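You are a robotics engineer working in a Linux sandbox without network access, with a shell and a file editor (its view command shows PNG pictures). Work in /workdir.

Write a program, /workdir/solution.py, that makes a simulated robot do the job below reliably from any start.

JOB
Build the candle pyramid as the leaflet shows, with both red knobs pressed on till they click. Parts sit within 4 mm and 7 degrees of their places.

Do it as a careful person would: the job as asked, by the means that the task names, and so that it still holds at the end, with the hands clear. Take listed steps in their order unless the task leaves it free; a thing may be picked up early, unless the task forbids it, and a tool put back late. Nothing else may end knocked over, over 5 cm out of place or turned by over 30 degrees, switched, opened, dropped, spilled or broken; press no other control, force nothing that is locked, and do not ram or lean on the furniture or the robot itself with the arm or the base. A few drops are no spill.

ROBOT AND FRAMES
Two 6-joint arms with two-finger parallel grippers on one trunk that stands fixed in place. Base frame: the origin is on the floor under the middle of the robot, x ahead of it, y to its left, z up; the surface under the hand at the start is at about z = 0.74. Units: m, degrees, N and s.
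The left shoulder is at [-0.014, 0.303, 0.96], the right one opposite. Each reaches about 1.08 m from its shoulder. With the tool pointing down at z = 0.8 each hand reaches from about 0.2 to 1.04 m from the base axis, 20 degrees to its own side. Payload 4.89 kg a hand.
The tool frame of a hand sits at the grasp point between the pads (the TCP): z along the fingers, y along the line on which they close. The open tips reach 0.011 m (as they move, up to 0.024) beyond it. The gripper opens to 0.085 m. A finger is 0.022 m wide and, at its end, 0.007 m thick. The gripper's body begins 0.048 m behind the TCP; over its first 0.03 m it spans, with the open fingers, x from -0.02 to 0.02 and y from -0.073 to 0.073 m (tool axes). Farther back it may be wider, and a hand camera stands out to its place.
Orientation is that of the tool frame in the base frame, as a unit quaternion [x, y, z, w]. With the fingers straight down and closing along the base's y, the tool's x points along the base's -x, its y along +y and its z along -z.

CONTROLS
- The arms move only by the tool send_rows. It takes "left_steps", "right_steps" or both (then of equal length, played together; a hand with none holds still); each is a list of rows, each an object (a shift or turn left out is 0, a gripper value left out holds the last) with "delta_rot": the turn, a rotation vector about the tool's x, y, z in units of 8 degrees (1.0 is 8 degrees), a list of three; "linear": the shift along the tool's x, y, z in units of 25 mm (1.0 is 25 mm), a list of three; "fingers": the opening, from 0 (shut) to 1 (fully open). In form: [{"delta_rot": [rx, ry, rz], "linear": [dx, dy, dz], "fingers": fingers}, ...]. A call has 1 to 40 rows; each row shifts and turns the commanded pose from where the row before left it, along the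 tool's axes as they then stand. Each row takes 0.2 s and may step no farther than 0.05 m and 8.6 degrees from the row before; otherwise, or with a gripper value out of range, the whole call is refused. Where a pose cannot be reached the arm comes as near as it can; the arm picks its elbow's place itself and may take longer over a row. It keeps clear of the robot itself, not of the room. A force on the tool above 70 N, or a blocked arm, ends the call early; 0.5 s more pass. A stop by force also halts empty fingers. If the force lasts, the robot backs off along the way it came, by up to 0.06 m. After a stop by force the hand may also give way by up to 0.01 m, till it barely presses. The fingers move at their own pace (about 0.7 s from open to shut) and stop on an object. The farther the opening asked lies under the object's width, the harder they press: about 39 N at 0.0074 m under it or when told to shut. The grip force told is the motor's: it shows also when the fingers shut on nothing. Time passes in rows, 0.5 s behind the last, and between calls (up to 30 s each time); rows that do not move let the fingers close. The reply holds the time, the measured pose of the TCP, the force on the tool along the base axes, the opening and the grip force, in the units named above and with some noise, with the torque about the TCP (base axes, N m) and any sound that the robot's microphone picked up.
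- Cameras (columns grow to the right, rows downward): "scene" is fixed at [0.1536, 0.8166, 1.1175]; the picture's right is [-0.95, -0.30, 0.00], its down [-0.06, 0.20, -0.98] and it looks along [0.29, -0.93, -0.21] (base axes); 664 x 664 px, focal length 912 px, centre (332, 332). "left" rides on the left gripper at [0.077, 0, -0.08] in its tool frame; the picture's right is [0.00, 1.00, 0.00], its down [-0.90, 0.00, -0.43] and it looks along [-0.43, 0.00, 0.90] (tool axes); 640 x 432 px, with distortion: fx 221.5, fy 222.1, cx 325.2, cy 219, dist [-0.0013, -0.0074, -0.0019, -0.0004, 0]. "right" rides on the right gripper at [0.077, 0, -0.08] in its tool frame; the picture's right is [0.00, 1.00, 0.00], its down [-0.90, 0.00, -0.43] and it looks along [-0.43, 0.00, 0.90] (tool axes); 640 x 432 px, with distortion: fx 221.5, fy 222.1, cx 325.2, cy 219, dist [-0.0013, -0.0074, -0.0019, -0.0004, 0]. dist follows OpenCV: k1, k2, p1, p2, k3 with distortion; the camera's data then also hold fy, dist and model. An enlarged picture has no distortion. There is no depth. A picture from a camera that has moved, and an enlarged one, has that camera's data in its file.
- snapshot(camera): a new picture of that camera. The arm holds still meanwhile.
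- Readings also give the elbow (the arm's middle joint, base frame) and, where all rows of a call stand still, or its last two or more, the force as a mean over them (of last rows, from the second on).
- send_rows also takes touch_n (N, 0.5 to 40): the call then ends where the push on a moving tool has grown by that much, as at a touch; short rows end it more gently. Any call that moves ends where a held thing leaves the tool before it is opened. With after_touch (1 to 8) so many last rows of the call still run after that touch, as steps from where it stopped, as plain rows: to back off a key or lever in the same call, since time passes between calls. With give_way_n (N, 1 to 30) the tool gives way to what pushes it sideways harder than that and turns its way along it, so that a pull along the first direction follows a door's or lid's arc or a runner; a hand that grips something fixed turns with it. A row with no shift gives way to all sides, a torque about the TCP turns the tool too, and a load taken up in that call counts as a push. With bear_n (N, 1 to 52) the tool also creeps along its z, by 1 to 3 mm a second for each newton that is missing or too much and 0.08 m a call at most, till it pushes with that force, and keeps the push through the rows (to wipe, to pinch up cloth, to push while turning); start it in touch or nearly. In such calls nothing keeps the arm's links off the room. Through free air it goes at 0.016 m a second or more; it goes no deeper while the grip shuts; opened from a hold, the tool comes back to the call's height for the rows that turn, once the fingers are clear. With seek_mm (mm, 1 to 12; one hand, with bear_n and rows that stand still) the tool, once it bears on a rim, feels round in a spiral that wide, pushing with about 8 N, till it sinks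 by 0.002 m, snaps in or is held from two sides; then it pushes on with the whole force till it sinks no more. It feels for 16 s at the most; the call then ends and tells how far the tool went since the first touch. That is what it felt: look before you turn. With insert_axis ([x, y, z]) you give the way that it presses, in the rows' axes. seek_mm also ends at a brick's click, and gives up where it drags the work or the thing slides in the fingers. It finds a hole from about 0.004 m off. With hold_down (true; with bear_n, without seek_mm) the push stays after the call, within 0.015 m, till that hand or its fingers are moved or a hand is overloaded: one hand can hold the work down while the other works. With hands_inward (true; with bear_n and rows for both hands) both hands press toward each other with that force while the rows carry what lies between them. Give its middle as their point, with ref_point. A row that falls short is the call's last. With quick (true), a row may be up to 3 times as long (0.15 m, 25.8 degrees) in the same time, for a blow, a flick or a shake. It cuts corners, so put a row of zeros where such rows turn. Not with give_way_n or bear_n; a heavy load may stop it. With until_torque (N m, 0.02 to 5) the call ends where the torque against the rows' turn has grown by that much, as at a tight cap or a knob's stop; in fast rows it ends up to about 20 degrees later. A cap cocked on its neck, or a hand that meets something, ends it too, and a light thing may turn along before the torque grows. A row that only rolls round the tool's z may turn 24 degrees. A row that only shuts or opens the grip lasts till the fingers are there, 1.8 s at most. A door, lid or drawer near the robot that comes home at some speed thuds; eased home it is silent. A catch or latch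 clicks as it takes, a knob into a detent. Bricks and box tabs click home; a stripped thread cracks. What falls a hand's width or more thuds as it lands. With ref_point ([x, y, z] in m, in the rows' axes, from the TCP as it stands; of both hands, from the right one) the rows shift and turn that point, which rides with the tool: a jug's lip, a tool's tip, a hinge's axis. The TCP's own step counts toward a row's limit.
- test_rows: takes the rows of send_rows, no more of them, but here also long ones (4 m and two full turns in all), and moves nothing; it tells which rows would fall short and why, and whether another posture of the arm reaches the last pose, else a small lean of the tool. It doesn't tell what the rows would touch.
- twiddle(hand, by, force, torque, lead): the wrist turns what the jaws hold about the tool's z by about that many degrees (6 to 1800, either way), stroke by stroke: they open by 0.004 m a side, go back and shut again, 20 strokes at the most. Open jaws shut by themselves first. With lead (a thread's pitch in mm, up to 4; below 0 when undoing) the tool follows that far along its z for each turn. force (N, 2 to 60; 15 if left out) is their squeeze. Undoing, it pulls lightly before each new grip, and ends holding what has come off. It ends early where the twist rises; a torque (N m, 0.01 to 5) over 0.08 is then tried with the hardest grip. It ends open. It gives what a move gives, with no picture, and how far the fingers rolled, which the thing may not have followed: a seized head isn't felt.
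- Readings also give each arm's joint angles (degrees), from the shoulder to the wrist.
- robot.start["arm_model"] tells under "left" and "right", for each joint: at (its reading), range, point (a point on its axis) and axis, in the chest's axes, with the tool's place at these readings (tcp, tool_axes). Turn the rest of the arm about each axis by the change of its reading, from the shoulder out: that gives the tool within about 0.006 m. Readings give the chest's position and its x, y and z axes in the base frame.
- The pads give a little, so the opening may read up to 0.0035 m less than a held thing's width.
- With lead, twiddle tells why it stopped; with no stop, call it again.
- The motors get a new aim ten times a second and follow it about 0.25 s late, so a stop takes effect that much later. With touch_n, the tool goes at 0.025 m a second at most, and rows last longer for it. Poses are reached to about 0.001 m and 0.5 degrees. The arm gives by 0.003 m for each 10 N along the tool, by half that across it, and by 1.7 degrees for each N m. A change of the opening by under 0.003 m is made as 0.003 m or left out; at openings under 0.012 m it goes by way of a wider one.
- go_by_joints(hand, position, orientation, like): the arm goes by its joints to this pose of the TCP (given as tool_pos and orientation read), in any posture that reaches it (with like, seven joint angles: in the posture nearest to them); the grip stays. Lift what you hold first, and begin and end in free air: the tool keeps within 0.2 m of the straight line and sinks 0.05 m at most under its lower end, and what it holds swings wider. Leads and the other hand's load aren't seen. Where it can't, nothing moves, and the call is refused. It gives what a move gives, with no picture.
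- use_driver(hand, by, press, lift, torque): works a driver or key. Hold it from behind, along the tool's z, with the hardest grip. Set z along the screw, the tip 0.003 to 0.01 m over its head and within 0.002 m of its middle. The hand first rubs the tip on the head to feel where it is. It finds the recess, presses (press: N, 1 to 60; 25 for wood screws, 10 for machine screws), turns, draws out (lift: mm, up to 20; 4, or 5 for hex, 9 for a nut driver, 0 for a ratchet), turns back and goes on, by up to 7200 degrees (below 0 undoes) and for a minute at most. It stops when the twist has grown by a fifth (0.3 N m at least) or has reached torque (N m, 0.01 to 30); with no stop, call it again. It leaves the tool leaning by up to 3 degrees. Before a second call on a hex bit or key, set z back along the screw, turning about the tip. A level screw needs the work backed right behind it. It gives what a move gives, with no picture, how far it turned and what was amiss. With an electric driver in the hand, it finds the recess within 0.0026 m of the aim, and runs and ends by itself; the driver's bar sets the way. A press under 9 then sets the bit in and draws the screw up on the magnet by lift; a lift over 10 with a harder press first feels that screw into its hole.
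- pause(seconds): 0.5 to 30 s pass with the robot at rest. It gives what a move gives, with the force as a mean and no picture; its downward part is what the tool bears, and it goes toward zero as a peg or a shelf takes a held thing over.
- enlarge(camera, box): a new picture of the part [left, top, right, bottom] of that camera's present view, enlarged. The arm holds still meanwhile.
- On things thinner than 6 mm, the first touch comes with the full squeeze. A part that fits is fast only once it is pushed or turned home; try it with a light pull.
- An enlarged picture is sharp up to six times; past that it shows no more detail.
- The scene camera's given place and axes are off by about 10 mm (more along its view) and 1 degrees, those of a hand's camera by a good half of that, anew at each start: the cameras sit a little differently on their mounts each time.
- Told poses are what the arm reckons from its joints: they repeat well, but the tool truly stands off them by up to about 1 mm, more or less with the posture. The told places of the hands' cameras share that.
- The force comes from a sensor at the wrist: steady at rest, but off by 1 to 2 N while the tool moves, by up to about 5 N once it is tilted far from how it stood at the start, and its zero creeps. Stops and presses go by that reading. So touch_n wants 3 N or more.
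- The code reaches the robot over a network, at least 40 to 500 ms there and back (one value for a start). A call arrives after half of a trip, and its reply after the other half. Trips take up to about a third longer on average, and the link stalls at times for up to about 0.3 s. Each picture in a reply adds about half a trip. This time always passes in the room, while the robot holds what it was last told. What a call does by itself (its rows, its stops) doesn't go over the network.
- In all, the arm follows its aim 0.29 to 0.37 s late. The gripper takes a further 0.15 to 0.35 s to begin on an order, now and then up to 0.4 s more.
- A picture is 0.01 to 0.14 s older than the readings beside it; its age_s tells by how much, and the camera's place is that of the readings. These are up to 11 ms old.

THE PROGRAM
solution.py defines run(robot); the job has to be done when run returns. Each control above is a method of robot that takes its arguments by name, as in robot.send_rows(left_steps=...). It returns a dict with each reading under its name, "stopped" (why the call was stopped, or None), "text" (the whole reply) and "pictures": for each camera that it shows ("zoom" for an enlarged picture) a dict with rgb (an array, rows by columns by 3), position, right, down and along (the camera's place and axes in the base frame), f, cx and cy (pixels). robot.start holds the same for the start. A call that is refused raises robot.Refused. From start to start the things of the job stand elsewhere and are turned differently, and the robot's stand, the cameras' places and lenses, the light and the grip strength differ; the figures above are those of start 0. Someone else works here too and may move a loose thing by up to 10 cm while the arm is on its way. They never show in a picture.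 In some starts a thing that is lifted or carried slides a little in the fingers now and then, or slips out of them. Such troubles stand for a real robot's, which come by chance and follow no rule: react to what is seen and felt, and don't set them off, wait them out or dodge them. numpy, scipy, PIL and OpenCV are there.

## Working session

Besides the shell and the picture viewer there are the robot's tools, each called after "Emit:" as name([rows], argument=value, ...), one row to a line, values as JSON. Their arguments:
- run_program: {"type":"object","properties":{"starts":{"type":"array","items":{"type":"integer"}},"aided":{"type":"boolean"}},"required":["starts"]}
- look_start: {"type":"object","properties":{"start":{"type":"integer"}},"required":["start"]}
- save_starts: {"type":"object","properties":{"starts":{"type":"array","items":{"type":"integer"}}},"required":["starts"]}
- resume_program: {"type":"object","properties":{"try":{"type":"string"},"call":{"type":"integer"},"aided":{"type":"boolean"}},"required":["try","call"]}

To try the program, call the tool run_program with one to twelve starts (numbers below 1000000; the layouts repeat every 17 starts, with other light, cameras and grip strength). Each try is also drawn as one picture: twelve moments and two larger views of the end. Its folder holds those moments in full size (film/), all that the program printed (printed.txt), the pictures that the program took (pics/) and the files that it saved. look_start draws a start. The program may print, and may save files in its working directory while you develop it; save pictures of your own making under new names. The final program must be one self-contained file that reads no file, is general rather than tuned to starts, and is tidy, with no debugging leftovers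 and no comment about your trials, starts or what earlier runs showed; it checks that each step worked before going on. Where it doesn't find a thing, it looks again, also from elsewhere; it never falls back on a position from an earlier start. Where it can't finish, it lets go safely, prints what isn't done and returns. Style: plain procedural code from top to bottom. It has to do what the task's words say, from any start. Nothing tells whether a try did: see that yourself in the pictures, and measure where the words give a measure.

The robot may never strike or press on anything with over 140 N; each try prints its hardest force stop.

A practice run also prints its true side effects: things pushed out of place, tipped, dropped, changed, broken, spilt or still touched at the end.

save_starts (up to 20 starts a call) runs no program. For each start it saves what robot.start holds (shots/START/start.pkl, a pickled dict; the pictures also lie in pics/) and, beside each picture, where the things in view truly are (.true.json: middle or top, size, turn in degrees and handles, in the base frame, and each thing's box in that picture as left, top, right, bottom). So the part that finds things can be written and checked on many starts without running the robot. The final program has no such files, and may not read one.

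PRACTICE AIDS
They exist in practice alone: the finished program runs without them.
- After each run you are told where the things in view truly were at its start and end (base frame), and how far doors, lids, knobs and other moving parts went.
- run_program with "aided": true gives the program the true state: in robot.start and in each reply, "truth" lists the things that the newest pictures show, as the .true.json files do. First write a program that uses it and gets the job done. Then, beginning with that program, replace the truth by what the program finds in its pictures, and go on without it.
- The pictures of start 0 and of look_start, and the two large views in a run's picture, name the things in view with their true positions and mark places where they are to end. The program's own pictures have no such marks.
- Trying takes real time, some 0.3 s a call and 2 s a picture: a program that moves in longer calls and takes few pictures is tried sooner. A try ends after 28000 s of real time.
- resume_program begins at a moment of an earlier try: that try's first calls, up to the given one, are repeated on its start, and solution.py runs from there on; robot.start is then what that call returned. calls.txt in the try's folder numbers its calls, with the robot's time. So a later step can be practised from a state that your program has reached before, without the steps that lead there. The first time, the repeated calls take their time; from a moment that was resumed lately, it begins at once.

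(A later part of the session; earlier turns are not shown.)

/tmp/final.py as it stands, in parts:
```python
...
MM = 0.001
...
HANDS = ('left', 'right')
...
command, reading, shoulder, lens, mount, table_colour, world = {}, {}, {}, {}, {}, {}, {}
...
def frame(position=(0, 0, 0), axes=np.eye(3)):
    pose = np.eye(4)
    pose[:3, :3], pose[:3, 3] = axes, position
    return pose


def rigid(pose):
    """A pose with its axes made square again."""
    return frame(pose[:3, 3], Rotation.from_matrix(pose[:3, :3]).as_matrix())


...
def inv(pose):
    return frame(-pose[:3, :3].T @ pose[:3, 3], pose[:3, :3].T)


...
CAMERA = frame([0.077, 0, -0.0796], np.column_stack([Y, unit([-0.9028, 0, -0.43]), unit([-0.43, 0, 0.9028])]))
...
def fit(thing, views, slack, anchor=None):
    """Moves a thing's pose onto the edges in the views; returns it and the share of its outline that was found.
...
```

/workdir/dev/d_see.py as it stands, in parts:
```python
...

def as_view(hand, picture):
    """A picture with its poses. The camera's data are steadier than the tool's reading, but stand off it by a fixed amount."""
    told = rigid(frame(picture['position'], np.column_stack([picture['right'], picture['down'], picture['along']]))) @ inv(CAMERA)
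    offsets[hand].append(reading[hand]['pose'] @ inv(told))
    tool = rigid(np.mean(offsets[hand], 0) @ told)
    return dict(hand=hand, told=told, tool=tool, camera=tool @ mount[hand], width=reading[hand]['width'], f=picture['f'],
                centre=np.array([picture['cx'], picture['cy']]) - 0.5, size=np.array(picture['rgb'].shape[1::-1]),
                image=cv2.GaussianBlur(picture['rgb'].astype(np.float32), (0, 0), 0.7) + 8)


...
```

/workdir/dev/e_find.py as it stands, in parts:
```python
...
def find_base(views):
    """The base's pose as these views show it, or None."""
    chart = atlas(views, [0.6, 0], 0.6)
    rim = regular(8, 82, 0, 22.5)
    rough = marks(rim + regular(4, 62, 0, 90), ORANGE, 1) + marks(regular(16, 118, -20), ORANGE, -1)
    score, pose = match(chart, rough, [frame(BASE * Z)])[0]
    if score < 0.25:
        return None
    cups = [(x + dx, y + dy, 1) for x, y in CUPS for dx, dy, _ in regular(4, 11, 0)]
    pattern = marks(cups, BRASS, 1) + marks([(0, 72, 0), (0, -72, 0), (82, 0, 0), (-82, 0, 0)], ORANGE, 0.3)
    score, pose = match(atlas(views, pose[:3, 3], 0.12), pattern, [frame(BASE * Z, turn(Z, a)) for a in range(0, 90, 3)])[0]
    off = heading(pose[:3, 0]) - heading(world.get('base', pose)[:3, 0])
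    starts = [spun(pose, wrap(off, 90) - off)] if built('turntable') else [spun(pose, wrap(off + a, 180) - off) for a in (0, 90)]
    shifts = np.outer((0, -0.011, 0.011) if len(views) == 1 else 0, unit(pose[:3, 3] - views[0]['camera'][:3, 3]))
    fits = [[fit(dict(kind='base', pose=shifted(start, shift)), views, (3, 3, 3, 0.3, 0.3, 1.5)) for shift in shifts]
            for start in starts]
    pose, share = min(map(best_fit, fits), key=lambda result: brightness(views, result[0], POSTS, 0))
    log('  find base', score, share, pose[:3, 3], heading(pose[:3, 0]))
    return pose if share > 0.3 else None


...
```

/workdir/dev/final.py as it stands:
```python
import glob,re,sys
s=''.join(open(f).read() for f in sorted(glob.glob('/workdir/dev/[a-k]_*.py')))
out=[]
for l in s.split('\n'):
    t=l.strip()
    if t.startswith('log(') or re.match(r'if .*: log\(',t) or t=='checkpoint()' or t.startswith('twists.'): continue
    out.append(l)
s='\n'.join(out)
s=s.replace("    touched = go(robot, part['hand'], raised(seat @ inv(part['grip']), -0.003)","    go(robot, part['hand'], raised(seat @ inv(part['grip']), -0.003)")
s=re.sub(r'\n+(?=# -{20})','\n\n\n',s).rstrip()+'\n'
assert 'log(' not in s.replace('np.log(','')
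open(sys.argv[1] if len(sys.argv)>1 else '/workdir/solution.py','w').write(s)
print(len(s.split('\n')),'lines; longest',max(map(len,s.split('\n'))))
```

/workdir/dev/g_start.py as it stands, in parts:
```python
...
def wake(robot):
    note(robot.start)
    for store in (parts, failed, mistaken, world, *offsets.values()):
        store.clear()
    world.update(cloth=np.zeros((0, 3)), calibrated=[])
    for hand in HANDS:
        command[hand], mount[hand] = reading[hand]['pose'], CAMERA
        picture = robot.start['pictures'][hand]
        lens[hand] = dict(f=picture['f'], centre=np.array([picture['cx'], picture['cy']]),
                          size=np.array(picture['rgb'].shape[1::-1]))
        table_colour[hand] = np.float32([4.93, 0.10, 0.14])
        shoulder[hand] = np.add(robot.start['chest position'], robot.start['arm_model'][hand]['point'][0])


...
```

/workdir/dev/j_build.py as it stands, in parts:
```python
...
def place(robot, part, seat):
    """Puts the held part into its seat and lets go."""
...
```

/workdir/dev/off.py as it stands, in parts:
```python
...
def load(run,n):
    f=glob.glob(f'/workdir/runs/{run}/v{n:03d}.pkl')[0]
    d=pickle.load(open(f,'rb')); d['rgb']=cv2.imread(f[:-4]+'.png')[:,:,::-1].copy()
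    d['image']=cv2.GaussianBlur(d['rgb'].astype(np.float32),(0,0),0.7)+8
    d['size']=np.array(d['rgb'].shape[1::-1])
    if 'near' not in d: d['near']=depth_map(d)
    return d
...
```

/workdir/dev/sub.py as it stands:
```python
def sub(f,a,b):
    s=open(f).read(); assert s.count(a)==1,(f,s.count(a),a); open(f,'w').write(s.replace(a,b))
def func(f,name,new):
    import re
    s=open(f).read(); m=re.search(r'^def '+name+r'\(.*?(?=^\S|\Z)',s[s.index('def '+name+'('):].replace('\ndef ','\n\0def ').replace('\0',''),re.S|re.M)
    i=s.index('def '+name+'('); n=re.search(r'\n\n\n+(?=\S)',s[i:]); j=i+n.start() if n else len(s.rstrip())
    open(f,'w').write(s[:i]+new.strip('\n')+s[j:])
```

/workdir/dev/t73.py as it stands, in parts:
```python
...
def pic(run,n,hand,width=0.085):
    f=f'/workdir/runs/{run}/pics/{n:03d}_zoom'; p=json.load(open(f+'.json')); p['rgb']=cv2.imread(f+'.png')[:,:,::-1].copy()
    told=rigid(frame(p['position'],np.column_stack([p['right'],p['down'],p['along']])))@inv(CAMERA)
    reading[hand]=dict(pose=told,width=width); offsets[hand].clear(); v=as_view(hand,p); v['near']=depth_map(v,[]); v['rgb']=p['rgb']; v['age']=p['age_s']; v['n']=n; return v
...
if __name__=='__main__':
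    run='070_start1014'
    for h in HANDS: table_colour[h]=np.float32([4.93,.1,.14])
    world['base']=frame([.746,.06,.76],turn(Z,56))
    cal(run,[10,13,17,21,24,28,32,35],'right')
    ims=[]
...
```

```bash
cd /workdir/dev; python3 - <<'E'
from sub import *
sub('d_see.py','''def as_view(hand, picture):
''','''def camera_pose(picture):
    return rigid(frame(picture['position'], np.column_stack([picture['right'], picture['down'], picture['along']])))


def stated_mount(hand, picture):
    """Where a picture's data have the camera on its hand, which may be some way along its line of sight from the usual place."""
    camera, usual = camera_pose(picture), reading[hand]['pose'] @ CAMERA
    return CAMERA @ frame((camera - usual)[2, 3] / min(camera[2, 2], -0.5) * Z)


def as_view(hand, picture):
''')
sub('d_see.py',"""    told = rigid(frame(picture['position'], np.column_stack([picture['right'], picture['down'], picture['along']]))) @ inv(CAMERA)
""","""    told = camera_pose(picture) @ inv(lens[hand]['place'])
""")
sub('g_start.py',"""size=np.array(picture['rgb'].shape[1::-1]))
        table""","""size=np.array(picture['rgb'].shape[1::-1]), place=stated_mount(hand, picture))
        table""")
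s=open('t73.py').read()
s=s.replace("told=rigid(frame(p['position'],np.column_stack([p['right'],p['down'],p['along']])))@inv(CAMERA)","told=camera_pose(p)@inv(lens[hand]['place'])")
s=s.replace("    run='070_start1014'\n","""    run='070_start1014'
    class R: start=pickle.load(open('/workdir/shots/1014/start.pkl','rb'))
    wake(R); print([(inv(CAMERA)@lens[h]['place'])[:3,3]/MM for h in HANDS])
""")
open('t73.py','w').write(s)
E
python3 t73.py; grep -h "mount" ../runs/06[1-6]*/log.txt | cut -c1-90 | awk '{$1="";print}' | head -80
```

```text
[array([0.    , 0.    , 0.3329]), array([0.    , 0.    , 8.8767])]
10 0.039 0.98 (array([0.7565, 0.0591, 0.7488]), np.float64(55.9), np.float64(0.45))
13 0.034 0.98 (array([0.7496, 0.0652, 0.7453]), np.float64(56.0), np.float64(0.64))
17 0.049 0.97 (array([0.7448, 0.0666, 0.7454]), np.float64(56.1), np.float64(0.49))
21 0.031 0.91 (array([0.7514, 0.0571, 0.7468]), np.float64(56.0), np.float64(0.52))
24 0.038 0.95 (array([0.7518, 0.0575, 0.745 ]), np.float64(56.0), np.float64(0.42))
28 0.034 0.98 (array([0.7505, 0.0565, 0.7455]), np.float64(56.1), np.float64(0.41))
32 0.049 0.92 (array([0.7443, 0.0541, 0.7459]), np.float64(56.1), np.float64(0.28))
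35 0.024 0.94 (array([0.7419, 0.0611, 0.7444]), np.float64(56.1), np.float64(0.37))
[10, 13, 17, 21, 24, 28, 32, 35] [  2.5824   1.3429 -14.1902] [-0.2345  0.4696  0.018 ] [ 1.4203 -3.8935 -0.5065] [-0.1164 -0.076 ] [1.3 1.  0.7 1.4 0.6 0.6 0.8 1.1]
[[-0.7 -0.1  3.  -0.2  0.4 -0.2]
 [-0.2  0.2 -2.3 -0.3  0.4 -0.3]
 [ 0.2  0.2 -1.6  0.2  0.8  0.2]
 [-0.2 -0.2  3.3 -0.1  0.1 -0.4]
 [ 0.7  0.8 -0.8  0.7 -0.4  0. ]
 [-0.8 -0.6  0.5  0.8 -0.4  0. ]
 [ 0.5 -0.1  1.6  0.  -1.1  0.5]
 [ 0.4 -0.2 -2.5 -1.2  0.1  0.1]]
[0.7459 0.0601 0.7595]
119 0.8301086479363342 [-0.2735 -0.0662 -0.0401] 0.33045414393037204
122 0.8125895545544684 [-0.2835  0.0904  0.0301] 0.1729422671987303
189 0.8262898020621093 [-0.0225 -0.0258  0.1015] 0.10420177779813854
192 0.724006488439353 [-0.1562 -0.2142 -0.1287] 0.13555092211016045
259 0.7006389487556675 [-0.1397 -0.11    0.224 ] 0.1414911584358155
262 0.8023701676717627 [ 0.0012 -0.2838  0.1669] 0.12009126684154312
56 0.031 0.99 (array([0.7451, 0.0605, 0.763 ]), np.float64(56.3), np.float64(0.54))
60 0.04 0.97 (array([0.7438, 0.0597, 0.7622]), np.float64(56.3), np.float64(0.42))
64 0.049 1.0 (array([0.7438, 0.0578, 0.7621]), np.float64(56.3), np.float64(0.14))
68 0.038 0.94 (array([0.7465, 0.0602, 0.7623]), np.float64(56.3), np.float64(0.47))
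71 0.025 0.93 (array([0.7461, 0.0603, 0.7627]), np.float64(56.3), np.float64(0.42))
75 0.039 0.95 (array([0.7472, 0.0601, 0.7619]), np.float64(56.3), np.float64(0.38))
79 0.048 0.92 (array([0.7474, 0.0583, 0.762 ]), np.float64(56.3), np.float64(0.29))
82 0.05 0.97 (array([0.745 , 0.0567, 0.7619]), np.float64(56.3), np.float64(0.1))
[56, 60, 64, 68, 71, 75, 79, 82] [-1.8314 -0.2601  2.6747] [ 0.2653 -0.0094  0.1461] [ 1.7994  0.6592 -0.9043] [-0.1736 -0.0808] [2.2 0.4 0.6 0.2 1.5 0.6 0.9 1.2]
[[-1.1  0.1  5.3 -0.6 -0.3  0.1]
 [-0.7  0.5  0.3 -0.2  0.   0.2]
 [ 0.9  0.6 -0.6 -0.6  0.5 -0.5]
 [-0.4 -0.3  0.2 -0.1  0.1 -0.1]
 [-0.4  0.1  3.6  0.2  0.8  0.1]
 [ 0.7 -0.2 -1.   0.8 -0.4  0.2]
 [ 1.7  0.1 -1.3  0.2  0.1 -0.3]
 [-0.4 -0.9 -2.6  0.5 -0.8  0.2]]
[0.7455 0.0586 0.7591]
 mount right 8 [ 1. -3.89 7.38] [ 0.13 0.22 -0.1 ] [0.71 0.11 0.77] -122.14 [0.
 mount left 8 [-3.34 2.78 14.94] [0.16 0.08 0.13] [0.72 0.11 0.77] -121.96 [0.65 0
 mount right 8 [ 0.01 -0.72 6.1 ] [ 0.05 0.39 -0.18] [0.68 0.02 0.77] -40.27 [1.9
 mount left 8 [-0.81 4.87 -8.68] [-0.26 -0.34 -0.47] [0.69 0.01 0.75] -40.29 [1.33
 mount right 8 [-6.55 1. 2.41] [-0.08 -0.73 0.72] [0.75 0.06 0.76] -123.05 [0.
 mount left 8 [ 5.4 1.32 -2.61] [ 0.07 0.03 -0.12] [0.74 0.07 0.76] -124.02 [1.1
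 mount right 7 [ 3.24 -0.15 2.97] [-0.03 0.3 0.19] [ 0.48 -0.32 0.76] -133.91
 mount left 8 [3.41 1.14 1.02] [-0.12 0.31 0.36] [ 0.49 -0.32 0.76] -133.69 [0.7
 mount right 8 [ 4.54 -5.78 10.04] [-0.07 -0.48 0.42] [0.63 0.05 0.77] -126.04 [1.
 mount left 8 [ 1.41 -1.32 0.57] [-0.17 0.48 -0.28] [0.63 0.06 0.76] -126.97 [1.
 mount right 8 [ 2.72 -4.71 -1.17] [-0.3 0.33 -0.13] [0.64 0.02 0.76] -44.99 [0.6
 mount left 8 [-3.38 1.54 -6.68] [-0.29 0.78 -0.1 ] [0.65 0.02 0.75] -45.11 [1.02
 mount right 8 [-2.14 -2.72 3.88] [ 0.33 -0.02 -0.22] [0.64 0.06 0.76] -53.12 [0.7
 mount left 8 [-0.48 4.01 2.37] [ 0.07 -0.4 -0.2 ] [0.64 0.07 0.76] -52.94 [0.23
 mount right 8 [-4.31 -3.93 -5.94] [-0.25 -0.43 0.29] [0.73 0.01 0.75] -47.69 [1.0
 mount left 8 [-6.2 -0.67 10.09] [-0.08 -0.03 0.05] [0.73 0.02 0.77] -48.03 [1.03
 mount right 8 [ 0.04 -3.91 -14.57] [0.03 0.32 0.74] [0.74 0.05 0.75] -123.2 [0.4
 mount left 8 [-1.28 -0.07 -6.91] [-0.48 0.3 -0.98] [0.75 0.06 0.75] -124.95 [0.3
 mount right 7 [ -7.91 1.2 -12.83] [ 0.2 -0.34 -0.13] [ 0.49 -0.33 0.75] -134.
 mount left 8 [-0.43 0.36 5.77] [-0.56 -0.19 -0.27] [ 0.49 -0.33 0.76] -134.16 [
 mount right 8 [-4.27 0.27 -4.63] [ 0.13 -0.23 -0.42] [0.64 0.05 0.76] -126.91 [2.
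 mount left 8 [-0.19 -1.48 -1.96] [ 0.22 -0.03 -0.33] [0.63 0.05 0.76] -126.87 [0.7
 mount right 8 [-6.29 -7.3 -6.1 ] [ 0.14 0.14 -0.24] [0.65 0.01 0.76] -45.16 [1.1
 mount left 8 [-3.76 -2.31 -2.41] [ 0.28 -0.57 0.16] [0.65 0.02 0.76] -44.62 [0.69
 mount right 8 [-3.3 3.33 -6.19] [ 0.16 -0.12 -0.28] [0.64 0.07 0.75] -53.22 [0.7
 mount left 8 [-0.29 -7.47 -5.63] [-0.19 -0.29 -0.21] [0.63 0.07 0.76] -52.99 [0.49
 mount right 8 [-6.51 0.75 1.03] [-0.24 -0.37 -0.14] [0.74 0.02 0.76] -48.14 [0.4
 mount left 8 [-0.52 0.42 -6.45] [-0.48 0.42 -0.65] [0.73 0.02 0.75] -48.9 [0.64
 mount right 7 [ -8.03 1.2 -12.86] [ 0.2 -0.32 -0.13] [ 0.49 -0.33 0.75] -134.
 mount left 8 [-0.48 0.4 6.03] [-0.55 -0.19 -0.3 ] [ 0.49 -0.33 0.76] -134.19 [
 mount right 8 [-4.16 0.2 -4.55] [ 0.12 -0.25 -0.35] [0.64 0.05 0.76] -126.92 [2.
 mount left 8 [ 0.16 -1.32 -2.21] [ 0.23 -0.1 -0.24] [0.63 0.05 0.76] -126.92 [0.4
 mount right 8 [-6.37 -7.26 -6.17] [ 0.14 0.14 -0.3 ] [0.65 0.01 0.76] -45.15 [1.0
 mount left 8 [-3.66 -2.62 -2.12] [ 0.25 -0.6 0.23] [0.65 0.02 0.76] -44.61 [1.11
 mount right 8 [-3.36 3.31 -6.13] [ 0.16 -0.1 -0.29] [0.64 0.07 0.75] -53.2 [0.45
 mount left 8 [-0.22 -7.34 -5.77] [-0.19 -0.31 -0.14] [0.63 0.07 0.76] -52.98 [0.62
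 mount right 8 [-4.25 0.4 -8.14] [ 0.04 0.02 -0.56] [ 0.52 -0.32 0.75] -139.8 [
 mount left 8 [ 3.36 -0.02 6.94] [0.06 0.28 0.33] [ 0.52 -0.31 0.77] -139.05 [1.5
 mount right 8 [-2.08 -5.32 5.79] [ 0.18 -0.23 0.08] [0.75 0.03 0.77] -40.77 [0.6
 mount left 8 [ 1.52 -3.79 6.08] [-0.45 -0.26 -0.19] [0.75 0.04 0.77] -40.92 [0.5
 mount right 7 [-1.7 -0.2 -2.28] [-0.12 -0.01 0.28] [ 0.51 -0.36 0.76] -72.78 [
 mount left 8 [ 4.05 5.4 11.07] [-0.62 0.27 0.05] [ 0.52 -0.36 0.77] -73.12 [1
 mount right 8 [-4.92 -3.65 5.98] [-0.38 -0.13 0.03] [0.63 0.21 0.77] -49.86 [0.9
 mount left 8 [1.68 8.29 0.41] [-0.07 -0.23 0.52] [0.64 0.21 0.76] -49.34 [0.62 0
 mount right 8 [ 2.37 -7.97 7.39] [-0.47 -0. 0.21] [0.67 0.07 0.77] -118.02 [0.
 mount left 8 [ 5.74 3.95 -17.53] [-0.11 -0.06 -0.65] [0.67 0.07 0.74] -118.95
 mount right 8 [-3.75 1.63 -0.71] [-0.09 -0.22 0.26] [0.72 0.11 0.76] -121.73 [0.
 mount left 8 [ 1.58 -3.09 0.28] [0.48 0.11 0.26] [0.71 0.11 0.76] -121.8 [0.97 0.
 mount right 8 [-4.03 -1.64 8.11] [0.31 0.11 0.11] [0.65 0.06 0.77] -157.65 [0.67
 mount left 8 [-1.24 3.37 -8.72] [-0.05 0.49 -0.51] [0.65 0.06 0.75] -158.34 [1.5
 mount right 8 [-0.97 -3.4 -9.4 ] [ 0.09 0.35 -0.23] [0.68 0.01 0.75] -40.1 [1.8
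 mount left 8 [ 0.82 -0.6 4.57] [ 0.44 -0.19 -0.45] [0.68 0.02 0.76] -40.25 [0.57
 mount right 8 [ 1.12 -10.07 11.04] [ 0.47 -0.21 0.33] [0.64 0.05 0.77] -32.55 [
 mount left 8 [-1.16 1.18 1.9 ] [ 0.1 0.04 -0. ] [0.64 0.06 0.76] -32.83 [0.1
 mount right 8 [-5.16 -5.21 -4.8 ] [ 0.4 -0.01 0. ] [0.63 0.04 0.76] -28.78 [1.2
 mount left 8 [ 4.66 0.64 -9.18] [ 0.05 0.19 -0.19] [0.62 0.05 0.75] -29.02 [1.96
 mount right 8 [ 2.2 -3.3 -0.74] [0.11 0.04 0. ] [0.67 0.15 0.76] -114.67 [0.56
 mount left 8 [-0.51 -1.12 3.78] [-0.25 -0.3 0.52] [0.67 0.15 0.76] -113.88 [0.6
 mount right 8 [4.12 0.46 7.8 ] [ 0.11 -0.03 0.01] [0.63 0.06 0.77] -126.66 [1.42
 mount left 8 [ 1.63 1.96 -7.6 ] [ 0.5 0.03 -0.35] [0.63 0.05 0.75] -127.1 [1.2
 mount right 8 [ 2.81 0.42 -10.17] [-0.53 -0.25 -0.55] [0.64 0.07 0.75] -53.39 [
 mount left 8 [ -1.02 4.29 -15.89] [-0.24 0.17 -0.36] [0.64 0.07 0.74] -53.2 [0
 mount right 8 [ 0.81 0.19 -7.41] [-0.2 -0.17 -0.19] [0.73 0.02 0.75] -48.3 [0.74
 mount left 8 [ 9.85 -5.17 0.88] [0.58 0.33 0.21] [0.72 0.03 0.76] -47.97 [1.13 0.
 mount right 7 [-3.38 7.19 -1.53] [ 0.01 -0.58 -0.27] [ 0.52 -0.36 0.76] -73.01 [
 mount left 8 [ 3.68 -2.23 13.73] [-0.19 -0.55 0. ] [ 0.51 -0.36 0.77] -72.76 [1
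 mount right 8 [ 2.36 -3.9 -3.02] [-0.16 0.16 -0.22] [0.71 0.1 0.76] -122.19 [2.
 mount left 8 [1. 0.81 8.78] [-0.39 0.03 -0.19] [0.72 0.11 0.77] -122.29 [1.42
 mount right 8 [-1.28 -0.6 9.85] [ 0.08 -0.01 0.28] [0.75 0.06 0.77] -123.55 [0.
 mount left 8 [ 7.17 1.29 -4.85] [-0.28 0.07 -0.7 ] [0.75 0.07 0.75] -124.68 [3.
 mount right 7 [-2.79 4.48 10.91] [0.05 0.06 0.38] [ 0.49 -0.32 0.77] -133.67 [0.
 mount left 8 [-1. 0.44 -5.36] [-0.03 -0.08 0.38] [ 0.48 -0.32 0.75] -133.54
 mount right 8 [2.08 2.27 7.17] [0.04 0.09 0.06] [0.63 0.06 0.76] -126.68 [1.63 1.1
 mount left 8 [-0.05 -1.07 8.52] [ 0.19 0.52 -0.36] [0.63 0.06 0.77] -127.0 [1.6
 mount right 8 [-5.2 -9.18 10.17] [0.41 0.18 0.11] [0.65 0.01 0.77] -44.93 [0.6 0
 mount left 8 [-8.38 -0.7 9.3 ] [-0.16 0.05 0.18] [0.65 0.02 0.77] -44.87 [1.4
```

View /workdir/v/a.png

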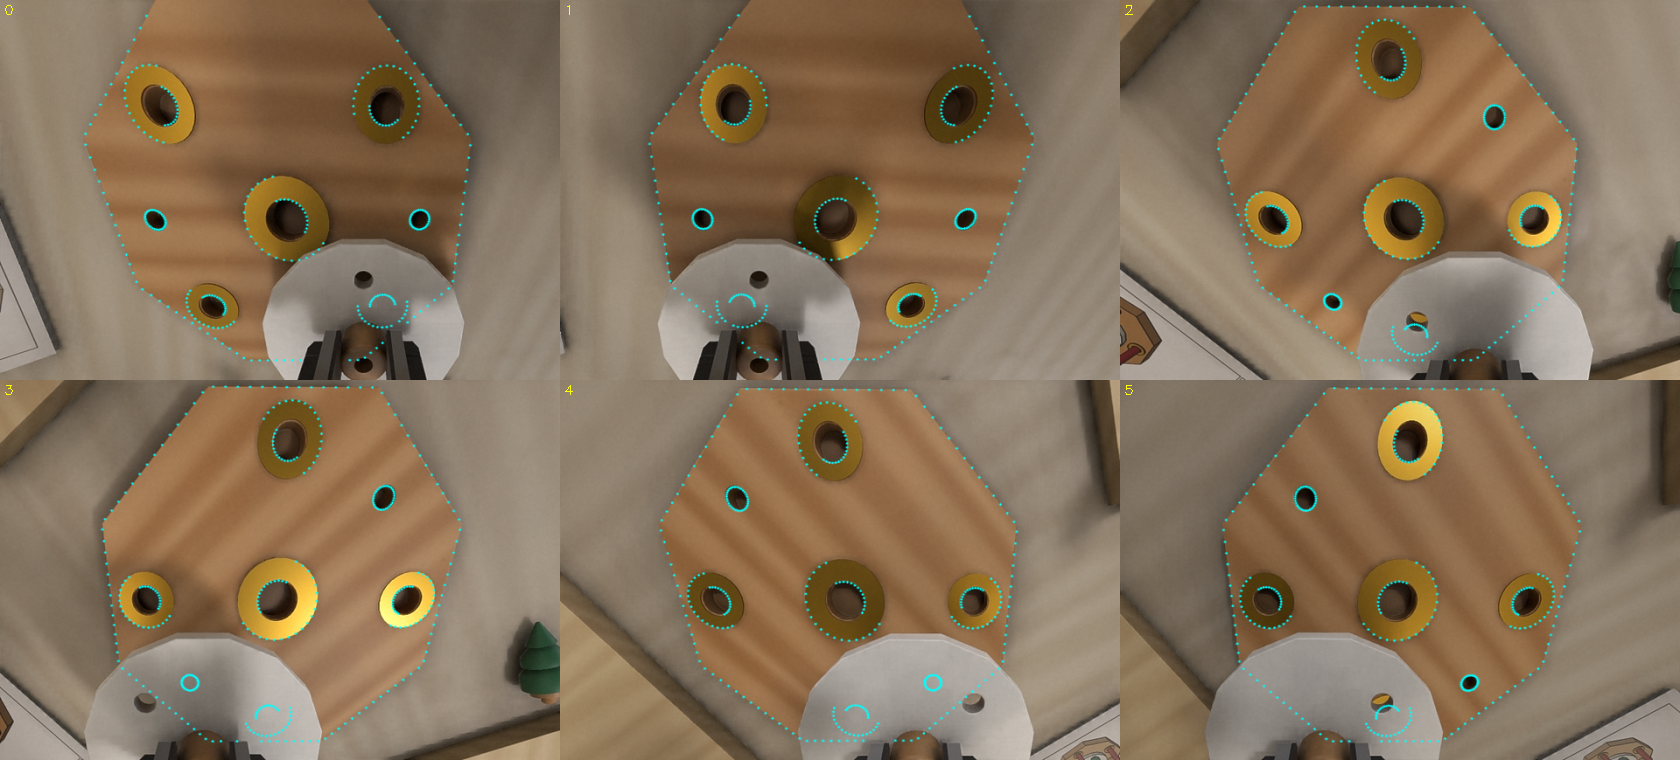

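```bash
cd /workdir/dev; cat > t75.py <<'E'
from t73 import *
class R: start=pickle.load(open('/workdir/shots/1014/start.pkl','rb'))
wake(R)
for err in (-28,-24,-20,-16,0,16,20,24,28):
    mount['left']=CAMERA@frame((2.7-err)*MM*Z); o=[]; t=time.time()
    for n in (56,64,75,86):
        v=pic('070_start1014',n,'left'); p=find_base([v])
        o.append(0 if p is None else round(float(fit(dict(kind='base',pose=p),[v],(1,1,2,.7,.7,.3))[1]),2))
    print(err,o,round(time.time()-t))
E
python3 t75.py > /tmp/o0 & sleep 8; python3 - <<'E'
from sub import *
sub('e_find.py',"np.outer((0, -0.011, 0.011) if len(views) == 1 else 0,","np.outer(0.011 * np.arange(-2, 3) if len(views) == 1 else 0,")
E
python3 t75.py > /tmp/o1; wait; paste /tmp/o0 /tmp/o1; python3 final.py; python3 lint.py ../solution.py; diff ../bak/070/solution.py ../solution.py
```

```text
-28 [0.41, 0, 0, 0.4] 5	-28 [0.98, 1.0, 0, 0.89] 10
-24 [0.98, 1.0, 0, 0.78] 5	-24 [0.99, 1.0, 0, 0.92] 11
-20 [0.99, 1.0, 0, 0.89] 7	-20 [0.99, 1.0, 0, 0.89] 12
-16 [0.99, 1.0, 0.96, 0.91] 7	-16 [0.99, 1.0, 0.96, 0.91] 14
0 [0.99, 1.0, 0.95, 0.92] 8	0 [0.99, 1.0, 0.95, 0.92] 11
16 [0.99, 1.0, 0.95, 0.8] 8	16 [0.99, 1.0, 0.95, 0.9] 8
20 [0.99, 1.0, 0.95, 0.72] 9	20 [0.99, 1.0, 0.95, 0.91] 8
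24 [0, 1.0, 0.95, 0.69] 8	24 [0.99, 1.0, 0.95, 0.91] 8
28 [0, 0, 0, 0.5] 7	28 [0.99, 0, 0, 0.82] 7
2151 lines; longest 132
unused globals {'run'}
467a468,477
> def camera_pose(picture):
>     return rigid(frame(picture['position'], np.column_stack([picture['right'], picture['down'], picture['along']])))
> 
> 
> def stated_mount(hand, picture):
>     """Where a picture's data have the camera on its hand, which may be some way along its line of sight from the usual place."""
>     camera, usual = camera_pose(picture), reading[hand]['pose'] @ CAMERA
>     return CAMERA @ frame((camera - usual)[2, 3] / min(camera[2, 2], -0.5) * Z)
> 
> 
470c480
<     told = rigid(frame(picture['position'], np.column_stack([picture['right'], picture['down'], picture['along']]))) @ inv(CAMERA)
---
>     told = camera_pose(picture) @ inv(lens[hand]['place'])
781c791
<     shifts = np.outer((0, -0.011, 0.011) if len(views) == 1 else 0, unit(pose[:3, 3] - views[0]['camera'][:3, 3]))
---
>     shifts = np.outer(0.011 * np.arange(-2, 3) if len(views) == 1 else 0, unit(pose[:3, 3] - views[0]['camera'][:3, 3]))
1374c1384
<                           size=np.array(picture['rgb'].shape[1::-1]))
---
>                           size=np.array(picture['rgb'].shape[1::-1]), place=stated_mount(hand, picture))
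```

```bash
cd /workdir; mkdir -p bak/071; cp solution.py dev/[a-k]_*.py bak/071/; python3 -c "
import pickle, solution
class R: start=pickle.load(open('shots/1014/start.pkl','rb'))
solution.wake(R); print([solution.lens[h]['place'][:3,3] for h in solution.HANDS])"
```

```text
[array([ 0.07685684,  0.        , -0.07929944]), array([ 0.07318294,  0.        , -0.07158595])]
```

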